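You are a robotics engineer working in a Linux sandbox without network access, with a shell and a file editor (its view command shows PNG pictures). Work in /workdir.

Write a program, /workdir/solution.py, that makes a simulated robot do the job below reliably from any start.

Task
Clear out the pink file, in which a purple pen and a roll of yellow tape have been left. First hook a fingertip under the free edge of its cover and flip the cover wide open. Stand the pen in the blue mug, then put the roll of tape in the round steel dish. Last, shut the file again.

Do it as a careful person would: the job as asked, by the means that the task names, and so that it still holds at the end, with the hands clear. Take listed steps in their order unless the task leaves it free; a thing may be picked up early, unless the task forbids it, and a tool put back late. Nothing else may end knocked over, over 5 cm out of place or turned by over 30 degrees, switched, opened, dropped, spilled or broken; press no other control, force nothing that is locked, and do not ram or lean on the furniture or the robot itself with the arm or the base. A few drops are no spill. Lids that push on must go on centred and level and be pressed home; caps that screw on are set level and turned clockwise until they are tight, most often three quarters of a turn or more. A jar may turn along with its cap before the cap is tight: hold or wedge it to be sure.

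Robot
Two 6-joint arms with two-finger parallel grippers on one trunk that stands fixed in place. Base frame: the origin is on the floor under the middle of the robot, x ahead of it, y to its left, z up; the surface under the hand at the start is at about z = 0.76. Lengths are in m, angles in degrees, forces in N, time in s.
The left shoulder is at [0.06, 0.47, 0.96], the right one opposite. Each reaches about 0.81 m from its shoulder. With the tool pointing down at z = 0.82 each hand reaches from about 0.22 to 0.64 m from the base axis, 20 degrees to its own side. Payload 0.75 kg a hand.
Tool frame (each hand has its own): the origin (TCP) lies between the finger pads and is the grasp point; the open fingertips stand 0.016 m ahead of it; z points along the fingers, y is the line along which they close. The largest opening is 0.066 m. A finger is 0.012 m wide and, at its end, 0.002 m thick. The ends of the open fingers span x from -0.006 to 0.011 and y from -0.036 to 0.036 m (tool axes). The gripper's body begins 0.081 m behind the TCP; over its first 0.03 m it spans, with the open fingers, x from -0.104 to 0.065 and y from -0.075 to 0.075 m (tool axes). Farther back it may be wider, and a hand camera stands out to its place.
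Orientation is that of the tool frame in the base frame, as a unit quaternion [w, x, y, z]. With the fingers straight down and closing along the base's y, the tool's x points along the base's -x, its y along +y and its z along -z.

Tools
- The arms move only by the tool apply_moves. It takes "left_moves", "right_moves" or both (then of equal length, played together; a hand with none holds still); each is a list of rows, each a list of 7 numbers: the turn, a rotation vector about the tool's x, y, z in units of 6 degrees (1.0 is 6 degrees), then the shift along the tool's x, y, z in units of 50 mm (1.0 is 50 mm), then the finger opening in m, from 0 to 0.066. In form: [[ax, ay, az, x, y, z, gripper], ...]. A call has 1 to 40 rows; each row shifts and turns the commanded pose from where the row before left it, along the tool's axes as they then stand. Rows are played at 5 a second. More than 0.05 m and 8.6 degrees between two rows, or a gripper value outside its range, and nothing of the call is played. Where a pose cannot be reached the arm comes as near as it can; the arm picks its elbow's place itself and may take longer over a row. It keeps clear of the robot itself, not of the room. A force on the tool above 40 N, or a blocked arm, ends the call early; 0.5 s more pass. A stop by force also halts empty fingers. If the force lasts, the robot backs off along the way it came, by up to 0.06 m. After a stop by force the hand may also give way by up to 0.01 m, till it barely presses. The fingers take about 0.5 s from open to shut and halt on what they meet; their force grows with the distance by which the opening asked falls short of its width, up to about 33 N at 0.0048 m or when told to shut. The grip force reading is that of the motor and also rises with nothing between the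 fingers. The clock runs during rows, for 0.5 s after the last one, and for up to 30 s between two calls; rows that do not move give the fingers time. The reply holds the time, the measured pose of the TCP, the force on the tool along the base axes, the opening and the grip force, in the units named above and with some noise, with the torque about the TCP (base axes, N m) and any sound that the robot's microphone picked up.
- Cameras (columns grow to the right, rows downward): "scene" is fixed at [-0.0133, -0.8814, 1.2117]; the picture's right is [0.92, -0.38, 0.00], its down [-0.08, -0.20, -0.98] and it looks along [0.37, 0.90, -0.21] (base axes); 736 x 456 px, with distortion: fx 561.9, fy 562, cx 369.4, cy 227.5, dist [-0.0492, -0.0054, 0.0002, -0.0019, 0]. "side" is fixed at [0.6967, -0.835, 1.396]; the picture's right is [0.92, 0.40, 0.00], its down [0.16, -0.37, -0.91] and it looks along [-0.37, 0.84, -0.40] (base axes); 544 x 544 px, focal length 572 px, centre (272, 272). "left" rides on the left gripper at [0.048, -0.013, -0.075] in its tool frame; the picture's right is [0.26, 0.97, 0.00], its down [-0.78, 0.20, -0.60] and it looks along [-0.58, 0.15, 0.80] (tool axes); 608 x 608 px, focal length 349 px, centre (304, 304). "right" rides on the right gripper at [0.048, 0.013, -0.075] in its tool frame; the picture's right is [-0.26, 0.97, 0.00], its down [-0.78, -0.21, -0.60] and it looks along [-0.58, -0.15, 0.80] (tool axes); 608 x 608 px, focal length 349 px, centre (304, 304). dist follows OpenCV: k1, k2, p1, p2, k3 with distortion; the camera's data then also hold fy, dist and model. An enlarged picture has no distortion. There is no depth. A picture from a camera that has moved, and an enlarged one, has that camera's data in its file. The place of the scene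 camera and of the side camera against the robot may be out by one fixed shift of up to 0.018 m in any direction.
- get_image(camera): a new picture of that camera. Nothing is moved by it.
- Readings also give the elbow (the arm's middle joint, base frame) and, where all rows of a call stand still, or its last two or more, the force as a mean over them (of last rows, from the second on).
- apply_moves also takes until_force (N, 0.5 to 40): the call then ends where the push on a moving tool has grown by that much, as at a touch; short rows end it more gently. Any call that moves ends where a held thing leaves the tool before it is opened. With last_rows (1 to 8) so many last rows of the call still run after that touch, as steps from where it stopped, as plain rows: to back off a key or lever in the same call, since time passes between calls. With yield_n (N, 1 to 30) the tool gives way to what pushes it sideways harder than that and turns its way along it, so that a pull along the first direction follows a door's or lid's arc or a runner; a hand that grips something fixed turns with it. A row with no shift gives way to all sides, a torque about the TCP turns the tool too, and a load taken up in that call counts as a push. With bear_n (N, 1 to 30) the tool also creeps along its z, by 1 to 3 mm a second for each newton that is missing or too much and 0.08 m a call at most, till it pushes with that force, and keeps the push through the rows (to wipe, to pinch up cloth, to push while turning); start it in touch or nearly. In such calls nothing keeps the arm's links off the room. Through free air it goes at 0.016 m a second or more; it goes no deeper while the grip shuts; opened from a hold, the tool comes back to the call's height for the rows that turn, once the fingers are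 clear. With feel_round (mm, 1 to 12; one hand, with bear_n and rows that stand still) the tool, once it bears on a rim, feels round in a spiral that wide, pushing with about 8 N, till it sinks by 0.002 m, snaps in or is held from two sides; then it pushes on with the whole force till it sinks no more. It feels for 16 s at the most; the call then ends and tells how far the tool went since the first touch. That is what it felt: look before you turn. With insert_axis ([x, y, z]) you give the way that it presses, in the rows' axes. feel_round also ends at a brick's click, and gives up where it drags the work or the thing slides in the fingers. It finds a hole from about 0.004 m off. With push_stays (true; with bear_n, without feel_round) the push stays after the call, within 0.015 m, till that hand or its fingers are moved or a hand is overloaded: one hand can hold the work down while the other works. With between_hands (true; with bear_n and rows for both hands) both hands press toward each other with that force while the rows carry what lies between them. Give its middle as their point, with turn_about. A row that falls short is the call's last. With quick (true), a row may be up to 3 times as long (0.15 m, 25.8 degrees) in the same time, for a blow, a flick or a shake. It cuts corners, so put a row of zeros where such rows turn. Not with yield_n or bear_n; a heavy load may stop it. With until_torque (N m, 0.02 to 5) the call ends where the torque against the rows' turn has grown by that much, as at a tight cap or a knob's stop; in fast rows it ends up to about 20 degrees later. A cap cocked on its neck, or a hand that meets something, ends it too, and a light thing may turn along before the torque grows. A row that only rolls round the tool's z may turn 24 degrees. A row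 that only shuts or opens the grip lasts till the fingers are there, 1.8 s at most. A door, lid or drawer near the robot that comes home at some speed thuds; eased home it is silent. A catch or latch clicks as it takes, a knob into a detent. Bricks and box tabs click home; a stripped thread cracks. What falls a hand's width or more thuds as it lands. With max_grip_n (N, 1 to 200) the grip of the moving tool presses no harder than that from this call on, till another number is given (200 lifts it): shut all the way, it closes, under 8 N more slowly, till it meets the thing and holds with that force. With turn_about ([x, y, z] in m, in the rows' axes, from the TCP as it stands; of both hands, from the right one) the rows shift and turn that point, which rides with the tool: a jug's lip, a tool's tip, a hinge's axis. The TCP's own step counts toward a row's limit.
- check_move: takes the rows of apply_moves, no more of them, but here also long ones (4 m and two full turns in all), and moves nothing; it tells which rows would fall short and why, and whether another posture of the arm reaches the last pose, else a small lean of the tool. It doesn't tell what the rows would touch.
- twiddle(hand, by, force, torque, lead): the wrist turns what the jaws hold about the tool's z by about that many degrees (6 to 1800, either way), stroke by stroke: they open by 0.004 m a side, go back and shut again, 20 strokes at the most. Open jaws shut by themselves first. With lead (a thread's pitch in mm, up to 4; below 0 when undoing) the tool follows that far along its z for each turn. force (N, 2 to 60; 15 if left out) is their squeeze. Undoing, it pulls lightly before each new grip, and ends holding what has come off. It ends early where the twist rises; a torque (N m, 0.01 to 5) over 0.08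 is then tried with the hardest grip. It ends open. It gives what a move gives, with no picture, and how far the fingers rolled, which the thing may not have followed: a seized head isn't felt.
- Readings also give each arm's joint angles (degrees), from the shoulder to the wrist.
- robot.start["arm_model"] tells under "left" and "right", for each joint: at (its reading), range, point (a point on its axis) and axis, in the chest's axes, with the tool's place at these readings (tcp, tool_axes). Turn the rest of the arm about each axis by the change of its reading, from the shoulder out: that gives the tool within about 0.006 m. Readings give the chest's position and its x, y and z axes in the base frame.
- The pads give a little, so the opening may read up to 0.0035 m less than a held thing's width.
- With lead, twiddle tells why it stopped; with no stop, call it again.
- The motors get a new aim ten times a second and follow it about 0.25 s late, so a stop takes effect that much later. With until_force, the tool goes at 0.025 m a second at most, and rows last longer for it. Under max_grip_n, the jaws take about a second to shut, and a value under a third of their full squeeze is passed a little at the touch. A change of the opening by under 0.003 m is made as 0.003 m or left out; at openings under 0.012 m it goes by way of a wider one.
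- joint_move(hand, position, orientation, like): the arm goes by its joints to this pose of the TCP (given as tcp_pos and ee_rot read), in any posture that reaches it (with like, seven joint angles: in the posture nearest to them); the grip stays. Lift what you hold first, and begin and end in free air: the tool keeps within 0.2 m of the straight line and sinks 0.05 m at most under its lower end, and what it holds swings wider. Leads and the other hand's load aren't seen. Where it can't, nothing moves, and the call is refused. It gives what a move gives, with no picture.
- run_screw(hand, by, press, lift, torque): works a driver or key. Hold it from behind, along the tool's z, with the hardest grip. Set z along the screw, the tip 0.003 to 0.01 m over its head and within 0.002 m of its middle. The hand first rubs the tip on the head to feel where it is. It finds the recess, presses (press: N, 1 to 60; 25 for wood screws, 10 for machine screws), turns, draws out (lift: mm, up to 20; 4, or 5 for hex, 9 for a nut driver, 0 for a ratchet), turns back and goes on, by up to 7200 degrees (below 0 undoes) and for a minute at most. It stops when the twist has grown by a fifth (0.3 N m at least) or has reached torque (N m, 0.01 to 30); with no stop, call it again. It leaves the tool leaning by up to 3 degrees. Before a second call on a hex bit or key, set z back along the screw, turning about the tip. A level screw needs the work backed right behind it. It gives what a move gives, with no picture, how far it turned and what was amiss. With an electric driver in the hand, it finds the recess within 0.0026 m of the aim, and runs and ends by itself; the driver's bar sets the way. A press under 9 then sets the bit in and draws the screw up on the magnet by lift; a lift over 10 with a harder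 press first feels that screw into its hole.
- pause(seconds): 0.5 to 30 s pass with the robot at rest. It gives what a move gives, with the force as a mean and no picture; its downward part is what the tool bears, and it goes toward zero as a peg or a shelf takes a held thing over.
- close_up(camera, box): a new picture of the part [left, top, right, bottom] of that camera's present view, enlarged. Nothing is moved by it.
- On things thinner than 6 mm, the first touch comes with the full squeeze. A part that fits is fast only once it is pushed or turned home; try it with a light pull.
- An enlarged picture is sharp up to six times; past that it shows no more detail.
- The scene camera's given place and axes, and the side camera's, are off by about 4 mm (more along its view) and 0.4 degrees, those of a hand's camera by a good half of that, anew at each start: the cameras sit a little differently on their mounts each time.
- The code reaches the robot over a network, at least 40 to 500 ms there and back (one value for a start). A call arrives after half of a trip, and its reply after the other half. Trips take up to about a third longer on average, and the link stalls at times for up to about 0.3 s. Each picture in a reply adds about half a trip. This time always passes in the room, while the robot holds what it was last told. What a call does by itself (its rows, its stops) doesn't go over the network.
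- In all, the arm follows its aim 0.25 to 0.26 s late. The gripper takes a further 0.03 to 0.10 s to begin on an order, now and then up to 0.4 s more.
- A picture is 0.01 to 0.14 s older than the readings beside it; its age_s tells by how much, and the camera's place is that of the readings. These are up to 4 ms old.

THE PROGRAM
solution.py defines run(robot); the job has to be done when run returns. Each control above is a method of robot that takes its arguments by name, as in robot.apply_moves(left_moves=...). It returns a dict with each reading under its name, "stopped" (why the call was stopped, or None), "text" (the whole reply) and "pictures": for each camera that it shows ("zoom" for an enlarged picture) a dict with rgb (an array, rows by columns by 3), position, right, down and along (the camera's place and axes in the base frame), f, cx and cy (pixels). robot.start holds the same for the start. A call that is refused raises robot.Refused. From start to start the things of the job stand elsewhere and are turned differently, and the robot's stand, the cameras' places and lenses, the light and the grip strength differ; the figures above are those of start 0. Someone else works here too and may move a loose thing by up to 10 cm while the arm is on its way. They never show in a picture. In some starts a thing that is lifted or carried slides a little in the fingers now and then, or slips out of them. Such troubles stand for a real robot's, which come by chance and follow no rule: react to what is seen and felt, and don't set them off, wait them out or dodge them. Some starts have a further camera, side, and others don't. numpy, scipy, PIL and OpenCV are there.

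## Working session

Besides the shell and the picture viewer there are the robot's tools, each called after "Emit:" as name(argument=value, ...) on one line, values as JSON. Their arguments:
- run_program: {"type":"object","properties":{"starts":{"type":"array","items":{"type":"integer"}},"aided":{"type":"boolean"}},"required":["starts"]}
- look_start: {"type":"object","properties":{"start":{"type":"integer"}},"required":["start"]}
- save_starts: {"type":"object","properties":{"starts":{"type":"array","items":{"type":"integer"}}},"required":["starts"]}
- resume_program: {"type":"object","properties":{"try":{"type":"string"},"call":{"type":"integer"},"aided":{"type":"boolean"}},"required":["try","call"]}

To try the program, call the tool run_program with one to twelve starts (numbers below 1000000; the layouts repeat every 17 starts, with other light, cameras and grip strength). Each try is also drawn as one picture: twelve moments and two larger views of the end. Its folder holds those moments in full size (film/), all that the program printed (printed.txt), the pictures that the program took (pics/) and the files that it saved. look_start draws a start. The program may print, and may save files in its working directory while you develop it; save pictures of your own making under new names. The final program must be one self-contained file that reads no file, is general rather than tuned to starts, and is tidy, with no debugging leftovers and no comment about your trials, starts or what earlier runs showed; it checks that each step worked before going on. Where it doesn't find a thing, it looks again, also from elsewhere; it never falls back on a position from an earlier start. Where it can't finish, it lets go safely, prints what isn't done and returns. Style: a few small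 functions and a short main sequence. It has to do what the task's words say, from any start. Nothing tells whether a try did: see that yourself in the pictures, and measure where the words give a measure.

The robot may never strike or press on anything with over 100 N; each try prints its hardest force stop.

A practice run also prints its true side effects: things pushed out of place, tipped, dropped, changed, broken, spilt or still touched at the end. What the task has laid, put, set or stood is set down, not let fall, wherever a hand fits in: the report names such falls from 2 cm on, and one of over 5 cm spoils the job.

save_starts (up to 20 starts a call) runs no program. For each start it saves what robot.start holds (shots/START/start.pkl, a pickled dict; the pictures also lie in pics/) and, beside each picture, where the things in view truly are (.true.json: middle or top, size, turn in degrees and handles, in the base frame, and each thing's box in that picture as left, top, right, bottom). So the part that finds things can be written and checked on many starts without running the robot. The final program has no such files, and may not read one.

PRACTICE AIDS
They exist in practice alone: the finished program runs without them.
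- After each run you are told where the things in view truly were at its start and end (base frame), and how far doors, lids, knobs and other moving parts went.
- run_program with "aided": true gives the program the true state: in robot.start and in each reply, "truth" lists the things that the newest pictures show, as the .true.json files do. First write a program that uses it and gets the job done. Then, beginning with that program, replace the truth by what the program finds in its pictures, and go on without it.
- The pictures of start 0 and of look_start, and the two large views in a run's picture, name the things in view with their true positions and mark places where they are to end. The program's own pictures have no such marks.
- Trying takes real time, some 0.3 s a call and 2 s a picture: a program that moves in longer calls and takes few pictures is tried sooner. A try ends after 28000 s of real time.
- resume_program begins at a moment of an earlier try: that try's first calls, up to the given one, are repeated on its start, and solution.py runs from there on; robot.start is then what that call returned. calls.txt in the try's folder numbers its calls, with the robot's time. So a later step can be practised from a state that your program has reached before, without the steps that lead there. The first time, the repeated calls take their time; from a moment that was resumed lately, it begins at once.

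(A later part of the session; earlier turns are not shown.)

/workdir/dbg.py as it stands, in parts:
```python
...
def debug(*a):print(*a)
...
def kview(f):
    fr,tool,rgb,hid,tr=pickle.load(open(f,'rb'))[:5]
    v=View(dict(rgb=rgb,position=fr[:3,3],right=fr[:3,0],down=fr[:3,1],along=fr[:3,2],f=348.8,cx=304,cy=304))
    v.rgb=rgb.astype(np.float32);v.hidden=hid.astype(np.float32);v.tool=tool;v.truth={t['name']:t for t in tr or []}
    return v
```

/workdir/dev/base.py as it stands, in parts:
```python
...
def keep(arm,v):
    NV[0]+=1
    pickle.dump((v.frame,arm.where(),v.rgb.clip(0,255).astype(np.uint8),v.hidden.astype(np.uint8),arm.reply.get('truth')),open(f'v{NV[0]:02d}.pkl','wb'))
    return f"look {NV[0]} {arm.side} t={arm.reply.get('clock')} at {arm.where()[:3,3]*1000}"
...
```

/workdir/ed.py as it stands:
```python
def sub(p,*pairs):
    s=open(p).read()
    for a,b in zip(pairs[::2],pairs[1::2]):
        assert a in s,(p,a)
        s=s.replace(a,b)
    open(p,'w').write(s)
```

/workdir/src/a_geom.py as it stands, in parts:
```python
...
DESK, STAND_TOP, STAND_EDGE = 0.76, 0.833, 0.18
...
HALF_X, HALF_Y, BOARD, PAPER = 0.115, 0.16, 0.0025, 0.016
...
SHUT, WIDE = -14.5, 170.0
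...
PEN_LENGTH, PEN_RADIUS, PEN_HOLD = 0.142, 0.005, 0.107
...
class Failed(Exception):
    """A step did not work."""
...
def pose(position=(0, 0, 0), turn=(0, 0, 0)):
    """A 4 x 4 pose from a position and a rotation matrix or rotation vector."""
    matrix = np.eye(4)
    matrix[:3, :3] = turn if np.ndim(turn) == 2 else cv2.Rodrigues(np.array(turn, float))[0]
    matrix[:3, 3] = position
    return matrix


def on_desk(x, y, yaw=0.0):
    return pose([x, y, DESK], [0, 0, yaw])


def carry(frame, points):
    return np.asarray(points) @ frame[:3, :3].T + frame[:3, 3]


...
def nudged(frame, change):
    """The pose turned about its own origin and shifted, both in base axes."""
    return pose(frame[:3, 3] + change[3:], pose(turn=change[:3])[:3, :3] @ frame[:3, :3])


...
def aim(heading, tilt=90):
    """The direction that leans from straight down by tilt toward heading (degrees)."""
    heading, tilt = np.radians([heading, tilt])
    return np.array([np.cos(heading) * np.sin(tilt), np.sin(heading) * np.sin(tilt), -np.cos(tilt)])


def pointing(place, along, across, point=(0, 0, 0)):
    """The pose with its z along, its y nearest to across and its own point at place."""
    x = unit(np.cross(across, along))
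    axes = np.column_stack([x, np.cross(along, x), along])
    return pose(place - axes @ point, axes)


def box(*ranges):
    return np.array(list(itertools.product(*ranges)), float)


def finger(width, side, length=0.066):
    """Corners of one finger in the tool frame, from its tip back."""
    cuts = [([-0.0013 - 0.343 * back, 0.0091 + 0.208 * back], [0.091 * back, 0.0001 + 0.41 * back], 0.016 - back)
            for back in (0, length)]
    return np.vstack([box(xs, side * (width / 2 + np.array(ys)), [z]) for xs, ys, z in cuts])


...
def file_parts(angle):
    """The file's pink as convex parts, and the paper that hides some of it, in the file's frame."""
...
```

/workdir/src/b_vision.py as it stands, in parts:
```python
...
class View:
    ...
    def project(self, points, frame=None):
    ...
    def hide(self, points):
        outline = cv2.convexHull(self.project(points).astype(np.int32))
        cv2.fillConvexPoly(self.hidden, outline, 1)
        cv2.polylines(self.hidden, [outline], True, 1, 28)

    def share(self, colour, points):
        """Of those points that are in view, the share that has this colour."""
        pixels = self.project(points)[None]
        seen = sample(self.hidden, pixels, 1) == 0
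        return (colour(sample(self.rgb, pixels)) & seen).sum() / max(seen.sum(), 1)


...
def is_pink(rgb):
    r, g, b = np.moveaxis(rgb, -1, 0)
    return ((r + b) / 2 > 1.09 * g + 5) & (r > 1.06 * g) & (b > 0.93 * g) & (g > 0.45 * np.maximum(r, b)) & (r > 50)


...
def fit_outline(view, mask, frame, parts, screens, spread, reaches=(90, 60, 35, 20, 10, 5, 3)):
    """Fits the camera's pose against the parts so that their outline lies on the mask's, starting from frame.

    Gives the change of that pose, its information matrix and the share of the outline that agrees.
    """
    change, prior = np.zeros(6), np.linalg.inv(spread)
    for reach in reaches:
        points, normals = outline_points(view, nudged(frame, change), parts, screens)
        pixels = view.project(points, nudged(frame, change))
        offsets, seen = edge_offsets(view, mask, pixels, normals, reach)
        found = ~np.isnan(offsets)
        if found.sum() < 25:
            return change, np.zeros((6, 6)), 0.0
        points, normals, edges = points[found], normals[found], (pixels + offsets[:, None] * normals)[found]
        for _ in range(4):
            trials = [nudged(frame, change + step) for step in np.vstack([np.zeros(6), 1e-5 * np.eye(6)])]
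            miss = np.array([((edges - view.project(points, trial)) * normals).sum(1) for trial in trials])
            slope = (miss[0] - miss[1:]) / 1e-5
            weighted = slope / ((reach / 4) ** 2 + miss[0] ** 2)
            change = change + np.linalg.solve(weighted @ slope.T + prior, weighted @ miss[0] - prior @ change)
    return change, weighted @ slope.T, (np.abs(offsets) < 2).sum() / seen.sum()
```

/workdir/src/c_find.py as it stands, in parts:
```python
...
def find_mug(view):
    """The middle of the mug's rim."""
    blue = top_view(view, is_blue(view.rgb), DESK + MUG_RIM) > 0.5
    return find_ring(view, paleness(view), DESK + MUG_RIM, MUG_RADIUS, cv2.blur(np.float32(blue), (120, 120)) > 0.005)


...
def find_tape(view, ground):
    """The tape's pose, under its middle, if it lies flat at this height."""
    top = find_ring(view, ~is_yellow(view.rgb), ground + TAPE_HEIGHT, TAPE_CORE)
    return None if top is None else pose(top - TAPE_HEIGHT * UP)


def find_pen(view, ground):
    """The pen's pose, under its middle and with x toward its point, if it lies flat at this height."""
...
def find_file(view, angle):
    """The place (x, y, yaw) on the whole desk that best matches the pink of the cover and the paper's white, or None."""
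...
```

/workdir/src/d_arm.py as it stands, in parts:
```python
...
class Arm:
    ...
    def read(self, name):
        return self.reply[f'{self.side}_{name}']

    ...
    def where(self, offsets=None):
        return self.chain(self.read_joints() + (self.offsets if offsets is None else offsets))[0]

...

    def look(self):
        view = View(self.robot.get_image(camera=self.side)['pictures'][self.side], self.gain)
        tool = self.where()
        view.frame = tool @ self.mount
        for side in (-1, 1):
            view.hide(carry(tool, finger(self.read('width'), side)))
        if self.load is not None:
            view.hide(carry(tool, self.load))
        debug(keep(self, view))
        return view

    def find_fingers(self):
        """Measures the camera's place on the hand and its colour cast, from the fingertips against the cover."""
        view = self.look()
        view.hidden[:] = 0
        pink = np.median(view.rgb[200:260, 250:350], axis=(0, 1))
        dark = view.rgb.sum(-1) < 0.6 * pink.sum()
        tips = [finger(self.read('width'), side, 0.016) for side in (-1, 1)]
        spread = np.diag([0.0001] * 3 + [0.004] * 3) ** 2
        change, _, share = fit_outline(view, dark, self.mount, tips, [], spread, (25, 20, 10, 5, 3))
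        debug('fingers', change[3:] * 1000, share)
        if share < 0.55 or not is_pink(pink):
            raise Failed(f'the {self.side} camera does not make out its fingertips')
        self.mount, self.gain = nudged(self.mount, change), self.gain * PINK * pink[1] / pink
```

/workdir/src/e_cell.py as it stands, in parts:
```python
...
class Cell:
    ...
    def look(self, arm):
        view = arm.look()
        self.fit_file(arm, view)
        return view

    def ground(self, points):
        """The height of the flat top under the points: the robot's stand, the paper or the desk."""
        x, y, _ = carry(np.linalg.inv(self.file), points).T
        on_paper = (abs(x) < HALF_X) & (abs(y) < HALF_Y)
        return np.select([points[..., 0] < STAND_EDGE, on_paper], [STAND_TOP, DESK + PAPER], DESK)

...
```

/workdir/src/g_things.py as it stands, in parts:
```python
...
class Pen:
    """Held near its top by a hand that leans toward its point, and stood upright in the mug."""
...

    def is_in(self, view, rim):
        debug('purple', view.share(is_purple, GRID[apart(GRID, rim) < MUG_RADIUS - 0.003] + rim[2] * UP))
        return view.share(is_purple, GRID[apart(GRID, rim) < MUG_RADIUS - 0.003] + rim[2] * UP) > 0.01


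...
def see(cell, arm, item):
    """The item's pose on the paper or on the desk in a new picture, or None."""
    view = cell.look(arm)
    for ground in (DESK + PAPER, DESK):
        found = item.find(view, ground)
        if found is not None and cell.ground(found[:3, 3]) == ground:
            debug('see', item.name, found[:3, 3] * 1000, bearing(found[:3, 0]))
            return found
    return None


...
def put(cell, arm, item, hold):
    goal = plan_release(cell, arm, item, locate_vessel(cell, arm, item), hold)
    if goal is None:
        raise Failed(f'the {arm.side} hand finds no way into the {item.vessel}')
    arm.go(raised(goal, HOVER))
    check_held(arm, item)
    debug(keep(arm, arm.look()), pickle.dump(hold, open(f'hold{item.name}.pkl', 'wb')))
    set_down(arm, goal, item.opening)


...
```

View /workdir/v/m.jpg

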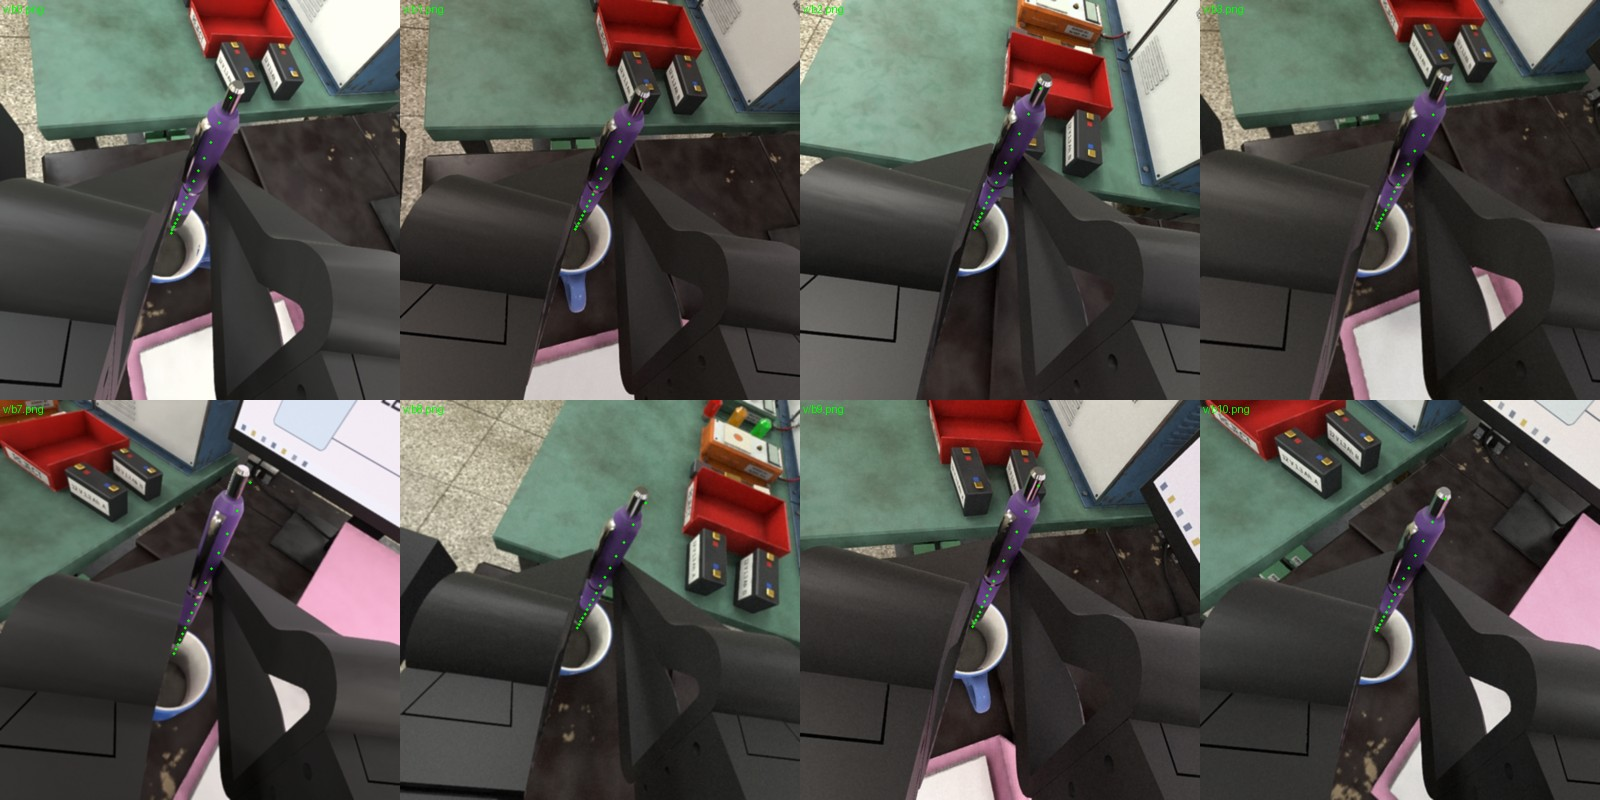

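```bash
cd /workdir; python3 - <<'E'
from ed import sub
sub('src/g_things.py','''    def is_in(self, view, rim):
        debug('purple\'''','''    def sits_right(self, view, pen):
        """Whether the barrel begins and ends where it should on a pen in this pose."""
        strips = [box(x + np.array([-0.002, 0, 0.002]), np.linspace(-0.008, 0.008, 9), [PEN_RADIUS])
                  for x in (-0.08, -0.05, 0.003, 0.1)]
        debug('sits', [round(float(view.share(is_purple, carry(pen, strip))), 2) for strip in strips])
        return [view.share(is_purple, carry(pen, strip)) > 0.1 for strip in strips] == [False, True, True, False]

    def is_in(self, view, rim):
        debug('purple\'''','''    def is_in(self, view, rim):
        tape = ''','''    def sits_right(self, view, tape):
        debug('sits', round(float(view.share(is_yellow, carry(tape, 0.85 * self.body))), 2))
        return view.share(is_yellow, carry(tape, 0.85 * self.body)) > 0.25

    def is_in(self, view, rim):
        tape = ''','''    debug(keep(arm, arm.look()), pickle.dump(hold, open(f'hold{item.name}.pkl', 'wb')))
''','''    if not item.sits_right(arm.look(masked=False), arm.where() @ np.linalg.inv(hold)):
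        raise Failed(f'the {item.name} has shifted in the fingers')
''','cell.ground(found[:3, 3]) == ground','abs(cell.ground(found[:3, 3]) - ground) < 0.005')
sub('src/d_arm.py','''    def look(self):
''','''    def look(self, masked=True):
''','''        for side in (-1, 1):
            view.hide(carry(tool, finger(self.read('width'), side)))
        if self.load is not None:
            view.hide(carry(tool, self.load))
''','''        for part in (finger(self.read('width'), -1), finger(self.read('width'), 1), self.load):
            if masked and part is not None:
                view.hide(carry(tool, part))
''','''        view = self.look()
        view.hidden[:] = 0
''','''        view = self.look(masked=False)
''')
sub('src/e_cell.py','''the robot's stand, the paper or the desk."""''','''the robot's stand, the paper, the file's board or the desk."""''',
'''        on_paper = (abs(x) < HALF_X) & (abs(y) < HALF_Y)
        return np.select([points[..., 0] < STAND_EDGE, on_paper], [STAND_TOP, DESK + PAPER], DESK)''',
'''        inset = np.minimum(HALF_X - abs(x), HALF_Y - abs(y))
        return np.select([points[..., 0] < STAND_EDGE, inset > 0.011, inset > 0],
                         [STAND_TOP, DESK + PAPER, DESK + BOARD], DESK)''')
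sub('src/b_vision.py','''        pixels = view.project(points, nudged(frame, change))
''','''        if len(points) < 25:
            return change, np.zeros((6, 6)), 0.0
        pixels = view.project(points, nudged(frame, change))
''')
E
grep -h '^fingers' runs/01[345]*/log.txt | awk '{print $NF}' | sort | uniq -c | tr '\n' ' '; echo
grep -h '^ring' runs/01[45]*/log.txt | awk '{print $2, int($(NF-1)*10)/10}' | sort | uniq -c | tr '\n' ';'; echo
grep -h '^pen ' runs/01[45]*/log.txt | awk '{print int($3/4)*4}' | sort -n | uniq -c | tr '\n' ';'; echo
cat > t25.py <<'E'
from dbg import *
import dbg,warnings;warnings.simplefilter('error');dbg.debug=lambda *a:None
rng=np.random.default_rng(0);fs=glob.glob('runs/015_start1*/v*.pkl');err={}
for k in range(150):
    v=kview(rng.choice(fs))
    if k%10==0:v.rgb[:]=rng.choice([0,128,255])
    v.frame=pointing([rng.uniform(.1,.7),rng.uniform(-.8,.8),rng.uniform(.8,1.2)],aim(rng.uniform(0,360),rng.uniform(0,110)),aim(rng.uniform(0,360),89))
    for n,f in dict(fit=lambda:[fit_outline(v,is_pink(v.rgb),np.linalg.inv(on_desk(.37,.1))@v.frame,*file_parts(a),np.diag([.1]*3+[.04]*3)**2) for a in(SHUT,WIDE)],mug=lambda:find_mug(v),pen=lambda:find_pen(v,.776),tape=lambda:find_tape(v,.776),file=lambda:find_file(v,WIDE),isin=lambda:Pen().is_in(v,np.array([.4,.4,.855]))).items():
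        try:f()
        except Exception as e:err[n,repr(e)[:110]]=err.get((n,repr(e)[:110]),0)+1
print(err)
E
python3 t25.py
```

```text
      3 0.62       5 0.63       2 0.64      38 0.65 
     24 0.02 0;      2 0.02 0.1;      5 0.02 0.2;      2 0.02 0.3;      1 0.02 0.4;      1 0.02 0.7;      2 0.02 0.8;    104 0.02 0.9;      2 0.04 0.7;     19 0.04 0.8;     72 0.04 0.9;      3 0.08 0.7;      4 0.08 0.8;     80 0.08 0.9;
      1 72;     27 84;     51 88;      2 92;
{}Exception ignored in: <_io.FileIO name=np.str_('runs/015_start16/v37.pkl') mode='rb' closefd=True>
Traceback (most recent call last):
  File "/workdir/dbg.py", line 22, in kview
    fr,tool,rgb,hid,tr=pickle.load(open(f,'rb'))[:5]
ResourceWarning: unclosed file <_io.BufferedReader name=np.str_('runs/015_start16/v37.pkl')>
Exception ignored in: <_io.FileIO name=np.str_('runs/015_start16/v26.pkl') mode='rb' closefd=True>
Traceback (most recent call last):
  File "/workdir/dbg.py", line 22, in kview
    fr,tool,rgb,hid,tr=pickle.load(open(f,'rb'))[:5]
ResourceWarning: unclosed file <_io.BufferedReader name=np.str_('runs/015_start16/v26.pkl')>
Exception ignored in: <_io.FileIO name=np.str_('runs/015_start19/v45.pkl') mode='rb' closefd=True>
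Traceback (most recent call last):
  File "/workdir/dbg.py", line 22, in kview
    fr,tool,rgb,hid,tr=pickle.load(open(f,'rb'))[:5]
ResourceWarning: unclosed file <_io.BufferedReader name=np.str_('runs/015_start19/v45.pkl')>
Exception ignored in: <_io.FileIO name=np.str_('runs/015_start15/v40.pkl') mode='rb' closefd=True>
Traceback (most recent call last):
  File "/workdir/dbg.py", line 22, in kview
    fr,tool,rgb,hid,tr=pickle.load(open(f,'rb'))[:5]
ResourceWarning: unclosed file <_io.BufferedReader name=np.str_('runs/015_start15/v40.pkl')>
Exception ignored in: <_io.FileIO name=np.str_('runs/015_start12/v01.pkl') mode='rb' closefd=True>
Traceback (most recent call last):
  File "/workdir/dbg.py", line 22, in kview
    fr,tool,rgb,hid,tr=pickle.load(open(f,'rb'))[:5]
ResourceWarning: unclosed file <_io.BufferedReader name=np.str_('runs/015_start12/v01.pkl')>
Exception ignored in: <_io.FileIO name=np.str_('runs/015_start14/v07.pkl') mode='rb' closefd=True>
Traceback (most recent call last):
  File "/workdir/dbg.py", line 22, in kview
    fr,tool,rgb,hid,tr=pickle.load(open(f,'rb'))[:5]
ResourceWarning: unclosed file <_io.BufferedReader name=np.str_('runs/015_start14/v07.pkl')>
Exception ignored in: <_io.FileIO name=np.str_('runs/015_start19/v23.pkl') mode='rb' closefd=True>
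Traceback (most recent call last):
  File "/workdir/dbg.py", line 22, in kview
    fr,tool,rgb,hid,tr=pickle.load(open(f,'rb'))[:5]
ResourceWarning: unclosed file <_io.BufferedReader name=np.str_('runs/015_start19/v23.pkl')>
Exception ignored in: <_io.FileIO name=np.str_('runs/015_start13/v12.pkl') mode='rb' closefd=True>
Traceback (most recent call last):
  File "/workdir/dbg.py", line 22, in kview
    fr,tool,rgb,hid,tr=pickle.load(open(f,'rb'))[:5]
ResourceWarning: unclosed file <_io.BufferedReader name=np.str_('runs/015_start13/v12.pkl')>
Exception ignored in: <_io.FileIO name=np.str_('runs/015_start13/v36.pkl') mode='rb' closefd=True>
Traceback (most recent call last):
  File "/workdir/dbg.py", line 22, in kview
    fr,tool,rgb,hid,tr=pickle.load(open(f,'rb'))[:5]
ResourceWarning: unclosed file <_io.BufferedReader name=np.str_('runs/015_start13/v36.pkl')>
Exception ignored in: <_io.FileIO name=np.str_('runs/015_start19/v10.pkl') mode='rb' closefd=True>
Traceback (most recent call last):
  File "/workdir/dbg.py", line 22, in kview
    fr,tool,rgb,hid,tr=pickle.load(open(f,'rb'))[:5]
ResourceWarning: unclosed file <_io.BufferedReader name=np.str_('runs/015_start19/v10.pkl')>
Exception ignored in: <_io.FileIO name=np.str_('runs/015_start12/v15.pkl') mode='rb' closefd=True>
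Traceback (most recent call last):
  File "/workdir/dbg.py", line 22, in kview
    fr,tool,rgb,hid,tr=pickle.load(open(f,'rb'))[:5]
ResourceWarning: unclosed file <_io.BufferedReader name=np.str_('runs/015_start12/v15.pkl')>
Exception ignored in: <_io.FileIO name=np.str_('runs/015_start13/v21.pkl') mode='rb' closefd=True>
Traceback (most recent call last):
  File "/workdir/dbg.py", line 22, in kview
    fr,tool,rgb,hid,tr=pickle.load(open(f,'rb'))[:5]
ResourceWarning: unclosed file <_io.BufferedReader name=np.str_('runs/015_start13/v21.pkl')>
Exception ignored in: <_io.FileIO name=np.str_('runs/015_start12/v16.pkl') mode='rb' closefd=True>
Traceback (most recent call last):
  File "/workdir/dbg.py", line 22, in kview
    fr,tool,rgb,hid,tr=pickle.load(open(f,'rb'))[:5]
ResourceWarning: unclosed file <_io.BufferedReader name=np.str_('runs/015_start12/v16.pkl')>
Exception ignored in: <_io.FileIO name=np.str_('runs/015_start15/v30.pkl') mode='rb' closefd=True>
Traceback (most recent call last):
  File "/workdir/dbg.py", line 22, in kview
    fr,tool,rgb,hid,tr=pickle.load(open(f,'rb'))[:5]
ResourceWarning: unclosed file <_io.BufferedReader name=np.str_('runs/015_start15/v30.pkl')>
Exception ignored in: <_io.FileIO name=np.str_('runs/015_start16/v28.pkl') mode='rb' closefd=True>
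Traceback (most recent call last):
  File "/workdir/dbg.py", line 22, in kview
    fr,tool,rgb,hid,tr=pickle.load(open(f,'rb'))[:5]
ResourceWarning: unclosed file <_io.BufferedReader name=np.str_('runs/015_start16/v28.pkl')>
Exception ignored in: <_io.FileIO name=np.str_('runs/015_start12/v37.pkl') mode='rb' closefd=True>
Traceback (most recent call last):
  File "/workdir/dbg.py", line 22, in kview
    fr,tool,rgb,hid,tr=pickle.load(open(f,'rb'))[:5]
ResourceWarning: unclosed file <_io.BufferedReader name=np.str_('runs/015_start12/v37.pkl')>
Exception ignored in: <_io.FileIO name=np.str_('runs/015_start15/v12.pkl') mode='rb' closefd=True>
Traceback (most recent call last):
  File "/workdir/dbg.py", line 22, in kview
    fr,tool,rgb,hid,tr=pickle.load(open(f,'rb'))[:5]
ResourceWarning: unclosed file <_io.BufferedReader name=np.str_('runs/015_start15/v12.pkl')>
Exception ignored in: <_io.FileIO name=np.str_('runs/015_start14/v04.pkl') mode='rb' closefd=True>
Traceback (most recent call last):
  File "/workdir/dbg.py", line 22, in kview
    fr,tool,rgb,hid,tr=pickle.load(open(f,'rb'))[:5]
ResourceWarning: unclosed file <_io.BufferedReader name=np.str_('runs/015_start14/v04.pkl')>
Exception ignored in: <_io.FileIO name=np.str_('runs/015_start14/v29.pkl') mode='rb' closefd=True>
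Traceback (most recent call last):
  File "/workdir/dbg.py", line 22, in kview
    fr,tool,rgb,hid,tr=pickle.load(open(f,'rb'))[:5]
ResourceWarning: unclosed file <_io.BufferedReader name=np.str_('runs/015_start14/v29.pkl')>
Exception ignored in: <_io.FileIO name=np.str_('runs/015_start16/v20.pkl') mode='rb' closefd=True>
Traceback (most recent call last):
  File "/workdir/dbg.py", line 22, in kview
    fr,tool,rgb,hid,tr=pickle.load(open(f,'rb'))[:5]
ResourceWarning: unclosed file <_io.BufferedReader name=np.str_('runs/015_start16/v20.pkl')>
Exception ignored in: <_io.FileIO name=np.str_('runs/015_start16/v38.pkl') mode='rb' closefd=True>
Traceback (most recent call last):
  File "/workdir/dbg.py", line 22, in kview
    fr,tool,rgb,hid,tr=pickle.load(open(f,'rb'))[:5]
ResourceWarning: unclosed file <_io.BufferedReader name=np.str_('runs/015_start16/v38.pkl')>
Exception ignored in: <_io.FileIO name=np.str_('runs/015_start19/v15.pkl') mode='rb' closefd=True>
Traceback (most recent call last):
  File "/workdir/dbg.py", line 22, in kview
    fr,tool,rgb,hid,tr=pickle.load(open(f,'rb'))[:5]
ResourceWarning: unclosed file <_io.BufferedReader name=np.str_('runs/015_start19/v15.pkl')>
Exception ignored in: <_io.FileIO name=np.str_('runs/015_start16/v35.pkl') mode='rb' closefd=True>
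Traceback (most recent call last):
  File "/workdir/dbg.py", line 22, in kview
    fr,tool,rgb,hid,tr=pickle.load(open(f,'rb'))[:5]
ResourceWarning: unclosed file <_io.BufferedReader name=np.str_('runs/015_start16/v35.pkl')>
Exception ignored in: <_io.FileIO name=np.str_('runs/015_start12/v12.pkl') mode='rb' closefd=True>
Traceback (most recent call last):
  File "/workdir/dbg.py", line 22, in kview
    fr,tool,rgb,hid,tr=pickle.load(open(f,'rb'))[:5]
ResourceWarning: unclosed file <_io.BufferedReader name=np.str_('runs/015_start12/v12.pkl')>
Exception ignored in: <_io.FileIO name=np.str_('runs/015_start15/v31.pkl') mode='rb' closefd=True>
Traceback (most recent call last):
  File "/workdir/dbg.py", line 22, in kview
    fr,tool,rgb,hid,tr=pickle.load(open(f,'rb'))[:5]
ResourceWarning: unclosed file <_io.BufferedReader name=np.str_('runs/015_start15/v31.pkl')>
Exception ignored in: <_io.FileIO name=np.str_('runs/015_start19/v28.pkl') mode='rb' closefd=True>
Traceback (most recent call last):
  File "/workdir/dbg.py", line 22, in kview
    fr,tool,rgb,hid,tr=pickle.load(open(f,'rb'))[:5]
ResourceWarning: unclosed file <_io.BufferedReader name=np.str_('runs/015_start19/v28.pkl')>
Exception ignored in: <_io.FileIO name=np.str_('runs/015_start19/v12.pkl') mode='rb' closefd=True>
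Traceback (most recent call last):
  File "/workdir/dbg.py", line 22, in kview
    fr,tool,rgb,hid,tr=pickle.load(open(f,'rb'))[:5]
ResourceWarning: unclosed file <_io.BufferedReader name=np.str_('runs/015_start19/v12.pkl')>
Exception ignored in: <_io.FileIO name=np.str_('runs/015_start14/v31.pkl') mode='rb' closefd=True>
Traceback (most recent call last):
  File "/workdir/dbg.py", line 22, in kview
    fr,tool,rgb,hid,tr=pickle.load(open(f,'rb'))[:5]
ResourceWarning: unclosed file <_io.BufferedReader name=np.str_('runs/015_start14/v31.pkl')>
Exception ignored in: <_io.FileIO name=np.str_('runs/015_start16/v35.pkl') mode='rb' closefd=True>
Traceback (most recent call last):
  File "/workdir/dbg.py", line 22, in kview
    fr,tool,rgb,hid,tr=pickle.load(open(f,'rb'))[:5]
ResourceWarning: unclosed file <_io.BufferedReader name=np.str_('runs/015_start16/v35.pkl')>
Exception ignored in: <_io.FileIO name=np.str_('runs/015_start19/v32.pkl') mode='rb' closefd=True>
Traceback (most recent call last):
  File "/workdir/dbg.py", line 22, in kview
    fr,tool,rgb,hid,tr=pickle.load(open(f,'rb'))[:5]
ResourceWarning: unclosed file <_io.BufferedReader name=np.str_('runs/015_start19/v32.pkl')>
Exception ignored in: <_io.FileIO name=np.str_('runs/015_start13/v17.pkl') mode='rb' closefd=True>
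Traceback (most recent call last):
  File "/workdir/dbg.py", line 22, in kview
    fr,tool,rgb,hid,tr=pickle.load(open(f,'rb'))[:5]
ResourceWarning: unclosed file <_io.BufferedReader name=np.str_('runs/015_start13/v17.pkl')>
Exception ignored in: <_io.FileIO name=np.str_('runs/015_start19/v18.pkl') mode='rb' closefd=True>
Traceback (most recent call last):
  File "/workdir/dbg.py", line 22, in kview
    fr,tool,rgb,hid,tr=pickle.load(open(f,'rb'))[:5]
ResourceWarning: unclosed file <_io.BufferedReader name=np.str_('runs/015_start19/v18.pkl')>
Exception ignored in: <_io.FileIO name=np.str_('runs/015_start13/v24.pkl') mode='rb' closefd=True>
Traceback (most recent call last):
  File "/workdir/dbg.py", line 22, in kview
    fr,tool,rgb,hid,tr=pickle.load(open(f,'rb'))[:5]
ResourceWarning: unclosed file <_io.BufferedReader name=np.str_('runs/015_start13/v24.pkl')>
Exception ignored in: <_io.FileIO name=np.str_('runs/015_start13/v37.pkl') mode='rb' closefd=True>
Traceback (most recent call last):
  File "/workdir/dbg.py", line 22, in kview
    fr,tool,rgb,hid,tr=pickle.load(open(f,'rb'))[:5]
ResourceWarning: unclosed file <_io.BufferedReader name=np.str_('runs/015_start13/v37.pkl')>
Exception ignored in: <_io.FileIO name=np.str_('runs/015_start12/v26.pkl') mode='rb' closefd=True>
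Traceback (most recent call last):
  File "/workdir/dbg.py", line 22, in kview
    fr,tool,rgb,hid,tr=pickle.load(open(f,'rb'))[:5]
ResourceWarning: unclosed file <_io.BufferedReader name=np.str_('runs/015_start12/v26.pkl')>
Exception ignored in: <_io.FileIO name=np.str_('runs/015_start12/v03.pkl') mode='rb' closefd=True>
Traceback (most recent call last):
  File "/workdir/dbg.py", line 22, in kview
    fr,tool,rgb,hid,tr=pickle.load(open(f,'rb'))[:5]
ResourceWarning: unclosed file <_io.BufferedReader name=np.str_('runs/015_start12/v03.pkl')>
Exception ignored in: <_io.FileIO name=np.str_('runs/015_start13/v12.pkl') mode='rb' closefd=True>
Traceback (most recent call last):
  File "/workdir/dbg.py", line 22, in kview
    fr,tool,rgb,hid,tr=pickle.load(open(f,'rb'))[:5]
ResourceWarning: unclosed file <_io.BufferedReader name=np.str_('runs/015_start13/v12.pkl')>
Exception ignored in: <_io.FileIO name=np.str_('runs/015_start13/v28.pkl') mode='rb' closefd=True>
Traceback (most recent call last):
  File "/workdir/dbg.py", line 22, in kview
    fr,tool,rgb,hid,tr=pickle.load(open(f,'rb'))[:5]
ResourceWarning: unclosed file <_io.BufferedReader name=np.str_('runs/015_start13/v28.pkl')>
Exception ignored in: <_io.FileIO name=np.str_('runs/015_start14/v23.pkl') mode='rb' closefd=True>
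Traceback (most recent call last):
  File "/workdir/dbg.py", line 22, in kview
    fr,tool,rgb,hid,tr=pickle.load(open(f,'rb'))[:5]
ResourceWarning: unclosed file <_io.BufferedReader name=np.str_('runs/015_start14/v23.pkl')>
Exception ignored in: <_io.FileIO name=np.str_('runs/015_start19/v27.pkl') mode='rb' closefd=True>
Traceback (most recent call last):
  File "/workdir/dbg.py", line 22, in kview
    fr,tool,rgb,hid,tr=pickle.load(open(f,'rb'))[:5]
ResourceWarning: unclosed file <_io.BufferedReader name=np.str_('runs/015_start19/v27.pkl')>
Exception ignored in: <_io.FileIO name=np.str_('runs/015_start14/v35.pkl') mode='rb' closefd=True>
Traceback (most recent call last):
  File "/workdir/dbg.py", line 22, in kview
    fr,tool,rgb,hid,tr=pickle.load(open(f,'rb'))[:5]
ResourceWarning: unclosed file <_io.BufferedReader name=np.str_('runs/015_start14/v35.pkl')>
Exception ignored in: <_io.FileIO name=np.str_('runs/015_start13/v37.pkl') mode='rb' closefd=True>
Traceback (most recent call last):
  File "/workdir/dbg.py", line 22, in kview
    fr,tool,rgb,hid,tr=pickle.load(open(f,'rb'))[:5]
ResourceWarning: unclosed file <_io.BufferedReader name=np.str_('runs/015_start13/v37.pkl')>
Exception ignored in: <_io.FileIO name=np.str_('runs/015_start12/v20.pkl') mode='rb' closefd=True>
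Traceback (most recent call last):
  File "/workdir/dbg.py", line 22, in kview
    fr,tool,rgb,hid,tr=pickle.load(open(f,'rb'))[:5]
ResourceWarning: unclosed file <_io.BufferedReader name=np.str_('runs/015_start12/v20.pkl')>
Exception ignored in: <_io.FileIO name=np.str_('runs/015_start14/v38.pkl') mode='rb' closefd=True>
Traceback (most recent call last):
  File "/workdir/dbg.py", line 22, in kview
    fr,tool,rgb,hid,tr=pickle.load(open(f,'rb'))[:5]
ResourceWarning: unclosed file <_io.BufferedReader name=np.str_('runs/015_start14/v38.pkl')>
Exception ignored in: <_io.FileIO name=np.str_('runs/015_start16/v33.pkl') mode='rb' closefd=True>
Traceback (most recent call last):
  File "/workdir/dbg.py", line 22, in kview
    fr,tool,rgb,hid,tr=pickle.load(open(f,'rb'))[:5]
ResourceWarning: unclosed file <_io.BufferedReader name=np.str_('runs/015_start16/v33.pkl')>
Exception ignored in: <_io.FileIO name=np.str_('runs/015_start13/v22.pkl') mode='rb' closefd=True>
Traceback (most recent call last):
  File "/workdir/dbg.py", line 22, in kview
    fr,tool,rgb,hid,tr=pickle.load(open(f,'rb'))[:5]
ResourceWarning: unclosed file <_io.BufferedReader name=np.str_('runs/015_start13/v22.pkl')>
< truncated lines 231-523 >
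...kdir/dbg.py", line 22, in kview
    fr,tool,rgb,hid,tr=pickle.load(open(f,'rb'))[:5]
ResourceWarning: unclosed file <_io.BufferedReader name=np.str_('runs/015_start12/v01.pkl')>
Exception ignored in: <_io.FileIO name=np.str_('runs/015_start19/v24.pkl') mode='rb' closefd=True>
Traceback (most recent call last):
  File "/workdir/dbg.py", line 22, in kview
    fr,tool,rgb,hid,tr=pickle.load(open(f,'rb'))[:5]
ResourceWarning: unclosed file <_io.BufferedReader name=np.str_('runs/015_start19/v24.pkl')>
Exception ignored in: <_io.FileIO name=np.str_('runs/015_start16/v15.pkl') mode='rb' closefd=True>
Traceback (most recent call last):
  File "/workdir/dbg.py", line 22, in kview
    fr,tool,rgb,hid,tr=pickle.load(open(f,'rb'))[:5]
ResourceWarning: unclosed file <_io.BufferedReader name=np.str_('runs/015_start16/v15.pkl')>
Exception ignored in: <_io.FileIO name=np.str_('runs/015_start12/v02.pkl') mode='rb' closefd=True>
Traceback (most recent call last):
  File "/workdir/dbg.py", line 22, in kview
    fr,tool,rgb,hid,tr=pickle.load(open(f,'rb'))[:5]
ResourceWarning: unclosed file <_io.BufferedReader name=np.str_('runs/015_start12/v02.pkl')>
Exception ignored in: <_io.FileIO name=np.str_('runs/015_start12/v37.pkl') mode='rb' closefd=True>
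Traceback (most recent call last):
  File "/workdir/dbg.py", line 22, in kview
    fr,tool,rgb,hid,tr=pickle.load(open(f,'rb'))[:5]
ResourceWarning: unclosed file <_io.BufferedReader name=np.str_('runs/015_start12/v37.pkl')>
Exception ignored in: <_io.FileIO name=np.str_('runs/015_start13/v07.pkl') mode='rb' closefd=True>
Traceback (most recent call last):
  File "/workdir/dbg.py", line 22, in kview
    fr,tool,rgb,hid,tr=pickle.load(open(f,'rb'))[:5]
ResourceWarning: unclosed file <_io.BufferedReader name=np.str_('runs/015_start13/v07.pkl')>
Exception ignored in: <_io.FileIO name=np.str_('runs/015_start16/v35.pkl') mode='rb' closefd=True>
Traceback (most recent call last):
  File "/workdir/dbg.py", line 22, in kview
    fr,tool,rgb,hid,tr=pickle.load(open(f,'rb'))[:5]
ResourceWarning: unclosed file <_io.BufferedReader name=np.str_('runs/015_start16/v35.pkl')>
Exception ignored in: <_io.FileIO name=np.str_('runs/015_start14/v26.pkl') mode='rb' closefd=True>
Traceback (most recent call last):
  File "/workdir/dbg.py", line 22, in kview
    fr,tool,rgb,hid,tr=pickle.load(open(f,'rb'))[:5]
ResourceWarning: unclosed file <_io.BufferedReader name=np.str_('runs/015_start14/v26.pkl')>
Exception ignored in: <_io.FileIO name=np.str_('runs/015_start12/v06.pkl') mode='rb' closefd=True>
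Traceback (most recent call last):
  File "/workdir/dbg.py", line 22, in kview
    fr,tool,rgb,hid,tr=pickle.load(open(f,'rb'))[:5]
ResourceWarning: unclosed file <_io.BufferedReader name=np.str_('runs/015_start12/v06.pkl')>
Exception ignored in: <_io.FileIO name=np.str_('runs/015_start16/v39.pkl') mode='rb' closefd=True>
Traceback (most recent call last):
  File "/workdir/dbg.py", line 22, in kview
    fr,tool,rgb,hid,tr=pickle.load(open(f,'rb'))[:5]
ResourceWarning: unclosed file <_io.BufferedReader name=np.str_('runs/015_start16/v39.pkl')>
Exception ignored in: <_io.FileIO name=np.str_('runs/015_start15/v03.pkl') mode='rb' closefd=True>
Traceback (most recent call last):
  File "/workdir/dbg.py", line 22, in kview
    fr,tool,rgb,hid,tr=pickle.load(open(f,'rb'))[:5]
ResourceWarning: unclosed file <_io.BufferedReader name=np.str_('runs/015_start15/v03.pkl')>
Exception ignored in: <_io.FileIO name=np.str_('runs/015_start12/v25.pkl') mode='rb' closefd=True>
Traceback (most recent call last):
  File "/workdir/dbg.py", line 22, in kview
    fr,tool,rgb,hid,tr=pickle.load(open(f,'rb'))[:5]
ResourceWarning: unclosed file <_io.BufferedReader name=np.str_('runs/015_start12/v25.pkl')>
Exception ignored in: <_io.FileIO name=np.str_('runs/015_start16/v39.pkl') mode='rb' closefd=True>
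Traceback (most recent call last):
  File "/workdir/dbg.py", line 22, in kview
    fr,tool,rgb,hid,tr=pickle.load(open(f,'rb'))[:5]
ResourceWarning: unclosed file <_io.BufferedReader name=np.str_('runs/015_start16/v39.pkl')>
Exception ignored in: <_io.FileIO name=np.str_('runs/015_start13/v27.pkl') mode='rb' closefd=True>
Traceback (most recent call last):
  File "/workdir/dbg.py", line 22, in kview
    fr,tool,rgb,hid,tr=pickle.load(open(f,'rb'))[:5]
ResourceWarning: unclosed file <_io.BufferedReader name=np.str_('runs/015_start13/v27.pkl')>
Exception ignored in: <_io.FileIO name=np.str_('runs/015_start19/v31.pkl') mode='rb' closefd=True>
Traceback (most recent call last):
  File "/workdir/dbg.py", line 22, in kview
    fr,tool,rgb,hid,tr=pickle.load(open(f,'rb'))[:5]
ResourceWarning: unclosed file <_io.BufferedReader name=np.str_('runs/015_start19/v31.pkl')>
Exception ignored in: <_io.FileIO name=np.str_('runs/015_start19/v03.pkl') mode='rb' closefd=True>
Traceback (most recent call last):
  File "/workdir/dbg.py", line 22, in kview
    fr,tool,rgb,hid,tr=pickle.load(open(f,'rb'))[:5]
ResourceWarning: unclosed file <_io.BufferedReader name=np.str_('runs/015_start19/v03.pkl')>
Exception ignored in: <_io.FileIO name=np.str_('runs/015_start12/v30.pkl') mode='rb' closefd=True>
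Traceback (most recent call last):
  File "/workdir/dbg.py", line 22, in kview
    fr,tool,rgb,hid,tr=pickle.load(open(f,'rb'))[:5]
ResourceWarning: unclosed file <_io.BufferedReader name=np.str_('runs/015_start12/v30.pkl')>
Exception ignored in: <_io.FileIO name=np.str_('runs/015_start14/v08.pkl') mode='rb' closefd=True>
Traceback (most recent call last):
  File "/workdir/dbg.py", line 22, in kview
    fr,tool,rgb,hid,tr=pickle.load(open(f,'rb'))[:5]
ResourceWarning: unclosed file <_io.BufferedReader name=np.str_('runs/015_start14/v08.pkl')>
Exception ignored in: <_io.FileIO name=np.str_('runs/015_start19/v29.pkl') mode='rb' closefd=True>
Traceback (most recent call last):
  File "/workdir/dbg.py", line 22, in kview
    fr,tool,rgb,hid,tr=pickle.load(open(f,'rb'))[:5]
ResourceWarning: unclosed file <_io.BufferedReader name=np.str_('runs/015_start19/v29.pkl')>
Exception ignored in: <_io.FileIO name=np.str_('runs/015_start14/v38.pkl') mode='rb' closefd=True>
Traceback (most recent call last):
  File "/workdir/dbg.py", line 22, in kview
    fr,tool,rgb,hid,tr=pickle.load(open(f,'rb'))[:5]
ResourceWarning: unclosed file <_io.BufferedReader name=np.str_('runs/015_start14/v38.pkl')>
Exception ignored in: <_io.FileIO name=np.str_('runs/015_start15/v04.pkl') mode='rb' closefd=True>
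Traceback (most recent call last):
  File "/workdir/dbg.py", line 22, in kview
    fr,tool,rgb,hid,tr=pickle.load(open(f,'rb'))[:5]
ResourceWarning: unclosed file <_io.BufferedReader name=np.str_('runs/015_start15/v04.pkl')>
Exception ignored in: <_io.FileIO name=np.str_('runs/015_start13/v40.pkl') mode='rb' closefd=True>
Traceback (most recent call last):
  File "/workdir/dbg.py", line 22, in kview
    fr,tool,rgb,hid,tr=pickle.load(open(f,'rb'))[:5]
ResourceWarning: unclosed file <_io.BufferedReader name=np.str_('runs/015_start13/v40.pkl')>
Exception ignored in: <_io.FileIO name=np.str_('runs/015_start16/v13.pkl') mode='rb' closefd=True>
Traceback (most recent call last):
  File "/workdir/dbg.py", line 22, in kview
    fr,tool,rgb,hid,tr=pickle.load(open(f,'rb'))[:5]
ResourceWarning: unclosed file <_io.BufferedReader name=np.str_('runs/015_start16/v13.pkl')>
Exception ignored in: <_io.FileIO name=np.str_('runs/015_start13/v35.pkl') mode='rb' closefd=True>
Traceback (most recent call last):
  File "/workdir/dbg.py", line 22, in kview
    fr,tool,rgb,hid,tr=pickle.load(open(f,'rb'))[:5]
ResourceWarning: unclosed file <_io.BufferedReader name=np.str_('runs/015_start13/v35.pkl')>
Exception ignored in: <_io.FileIO name=np.str_('runs/015_start13/v23.pkl') mode='rb' closefd=True>
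Traceback (most recent call last):
  File "/workdir/dbg.py", line 22, in kview
    fr,tool,rgb,hid,tr=pickle.load(open(f,'rb'))[:5]
ResourceWarning: unclosed file <_io.BufferedReader name=np.str_('runs/015_start13/v23.pkl')>
Exception ignored in: <_io.FileIO name=np.str_('runs/015_start14/v09.pkl') mode='rb' closefd=True>
Traceback (most recent call last):
  File "/workdir/dbg.py", line 22, in kview
    fr,tool,rgb,hid,tr=pickle.load(open(f,'rb'))[:5]
ResourceWarning: unclosed file <_io.BufferedReader name=np.str_('runs/015_start14/v09.pkl')>
Exception ignored in: <_io.FileIO name=np.str_('runs/015_start19/v26.pkl') mode='rb' closefd=True>
Traceback (most recent call last):
  File "/workdir/dbg.py", line 22, in kview
    fr,tool,rgb,hid,tr=pickle.load(open(f,'rb'))[:5]
ResourceWarning: unclosed file <_io.BufferedReader name=np.str_('runs/015_start19/v26.pkl')>
Exception ignored in: <_io.FileIO name=np.str_('runs/015_start19/v10.pkl') mode='rb' closefd=True>
Traceback (most recent call last):
  File "/workdir/dbg.py", line 22, in kview
    fr,tool,rgb,hid,tr=pickle.load(open(f,'rb'))[:5]
ResourceWarning: unclosed file <_io.BufferedReader name=np.str_('runs/015_start19/v10.pkl')>
Exception ignored in: <_io.FileIO name=np.str_('runs/015_start19/v37.pkl') mode='rb' closefd=True>
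Traceback (most recent call last):
  File "/workdir/dbg.py", line 22, in kview
    fr,tool,rgb,hid,tr=pickle.load(open(f,'rb'))[:5]
ResourceWarning: unclosed file <_io.BufferedReader name=np.str_('runs/015_start19/v37.pkl')>
Exception ignored in: <_io.FileIO name=np.str_('runs/015_start16/v31.pkl') mode='rb' closefd=True>
Traceback (most recent call last):
  File "/workdir/dbg.py", line 22, in kview
    fr,tool,rgb,hid,tr=pickle.load(open(f,'rb'))[:5]
ResourceWarning: unclosed file <_io.BufferedReader name=np.str_('runs/015_start16/v31.pkl')>
Exception ignored in: <_io.FileIO name=np.str_('runs/015_start16/v31.pkl') mode='rb' closefd=True>
Traceback (most recent call last):
  File "/workdir/dbg.py", line 22, in kview
    fr,tool,rgb,hid,tr=pickle.load(open(f,'rb'))[:5]
ResourceWarning: unclosed file <_io.BufferedReader name=np.str_('runs/015_start16/v31.pkl')>
Exception ignored in: <_io.FileIO name=np.str_('runs/015_start14/v13.pkl') mode='rb' closefd=True>
Traceback (most recent call last):
  File "/workdir/dbg.py", line 22, in kview
    fr,tool,rgb,hid,tr=pickle.load(open(f,'rb'))[:5]
ResourceWarning: unclosed file <_io.BufferedReader name=np.str_('runs/015_start14/v13.pkl')>
Exception ignored in: <_io.FileIO name=np.str_('runs/015_start14/v22.pkl') mode='rb' closefd=True>
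Traceback (most recent call last):
  File "/workdir/dbg.py", line 22, in kview
    fr,tool,rgb,hid,tr=pickle.load(open(f,'rb'))[:5]
ResourceWarning: unclosed file <_io.BufferedReader name=np.str_('runs/015_start14/v22.pkl')>
Exception ignored in: <_io.FileIO name=np.str_('runs/015_start12/v06.pkl') mode='rb' closefd=True>
Traceback (most recent call last):
  File "/workdir/dbg.py", line 22, in kview
    fr,tool,rgb,hid,tr=pickle.load(open(f,'rb'))[:5]
ResourceWarning: unclosed file <_io.BufferedReader name=np.str_('runs/015_start12/v06.pkl')>
Exception ignored in: <_io.FileIO name=np.str_('runs/015_start14/v29.pkl') mode='rb' closefd=True>
Traceback (most recent call last):
  File "/workdir/dbg.py", line 22, in kview
    fr,tool,rgb,hid,tr=pickle.load(open(f,'rb'))[:5]
ResourceWarning: unclosed file <_io.BufferedReader name=np.str_('runs/015_start14/v29.pkl')>
Exception ignored in: <_io.FileIO name=np.str_('runs/015_start19/v47.pkl') mode='rb' closefd=True>
Traceback (most recent call last):
  File "/workdir/dbg.py", line 22, in kview
    fr,tool,rgb,hid,tr=pickle.load(open(f,'rb'))[:5]
ResourceWarning: unclosed file <_io.BufferedReader name=np.str_('runs/015_start19/v47.pkl')>
Exception ignored in: <_io.FileIO name=np.str_('runs/015_start13/v18.pkl') mode='rb' closefd=True>
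Traceback (most recent call last):
  File "/workdir/dbg.py", line 22, in kview
    fr,tool,rgb,hid,tr=pickle.load(open(f,'rb'))[:5]
ResourceWarning: unclosed file <_io.BufferedReader name=np.str_('runs/015_start13/v18.pkl')>
Exception ignored in: <_io.FileIO name=np.str_('runs/015_start19/v09.pkl') mode='rb' closefd=True>
Traceback (most recent call last):
  File "/workdir/dbg.py", line 22, in kview
    fr,tool,rgb,hid,tr=pickle.load(open(f,'rb'))[:5]
ResourceWarning: unclosed file <_io.BufferedReader name=np.str_('runs/015_start19/v09.pkl')>
Exception ignored in: <_io.FileIO name=np.str_('runs/015_start12/v07.pkl') mode='rb' closefd=True>
Traceback (most recent call last):
  File "/workdir/dbg.py", line 22, in kview
    fr,tool,rgb,hid,tr=pickle.load(open(f,'rb'))[:5]
ResourceWarning: unclosed file <_io.BufferedReader name=np.str_('runs/015_start12/v07.pkl')>
Exception ignored in: <_io.FileIO name=np.str_('runs/015_start15/v16.pkl') mode='rb' closefd=True>
Traceback (most recent call last):
  File "/workdir/dbg.py", line 22, in kview
    fr,tool,rgb,hid,tr=pickle.load(open(f,'rb'))[:5]
ResourceWarning: unclosed file <_io.BufferedReader name=np.str_('runs/015_start15/v16.pkl')>
Exception ignored in: <_io.FileIO name=np.str_('runs/015_start13/v26.pkl') mode='rb' closefd=True>
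Traceback (most recent call last):
  File "/workdir/dbg.py", line 22, in kview
    fr,tool,rgb,hid,tr=pickle.load(open(f,'rb'))[:5]
ResourceWarning: unclosed file <_io.BufferedReader name=np.str_('runs/015_start13/v26.pkl')>
Exception ignored in: <_io.FileIO name=np.str_('runs/015_start12/v38.pkl') mode='rb' closefd=True>
Traceback (most recent call last):
  File "/workdir/dbg.py", line 22, in kview
    fr,tool,rgb,hid,tr=pickle.load(open(f,'rb'))[:5]
ResourceWarning: unclosed file <_io.BufferedReader name=np.str_('runs/015_start12/v38.pkl')>
Exception ignored in: <_io.FileIO name=np.str_('runs/015_start19/v18.pkl') mode='rb' closefd=True>
Traceback (most recent call last):
  File "/workdir/dbg.py", line 22, in kview
    fr,tool,rgb,hid,tr=pickle.load(open(f,'rb'))[:5]
ResourceWarning: unclosed file <_io.BufferedReader name=np.str_('runs/015_start19/v18.pkl')>
Exception ignored in: <_io.FileIO name=np.str_('runs/015_start16/v30.pkl') mode='rb' closefd=True>
Traceback (most recent call last):
  File "/workdir/dbg.py", line 22, in kview
    fr,tool,rgb,hid,tr=pickle.load(open(f,'rb'))[:5]
ResourceWarning: unclosed file <_io.BufferedReader name=np.str_('runs/015_start16/v30.pkl')>
Exception ignored in: <_io.FileIO name=np.str_('runs/015_start14/v40.pkl') mode='rb' closefd=True>
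Traceback (most recent call last):
  File "/workdir/dbg.py", line 22, in kview
    fr,tool,rgb,hid,tr=pickle.load(open(f,'rb'))[:5]
ResourceWarning: unclosed file <_io.BufferedReader name=np.str_('runs/015_start14/v40.pkl')>
Exception ignored in: <_io.FileIO name=np.str_('runs/015_start13/v40.pkl') mode='rb' closefd=True>
Traceback (most recent call last):
  File "/workdir/dbg.py", line 22, in kview
    fr,tool,rgb,hid,tr=pickle.load(open(f,'rb'))[:5]
ResourceWarning: unclosed file <_io.BufferedReader name=np.str_('runs/015_start13/v40.pkl')>
```

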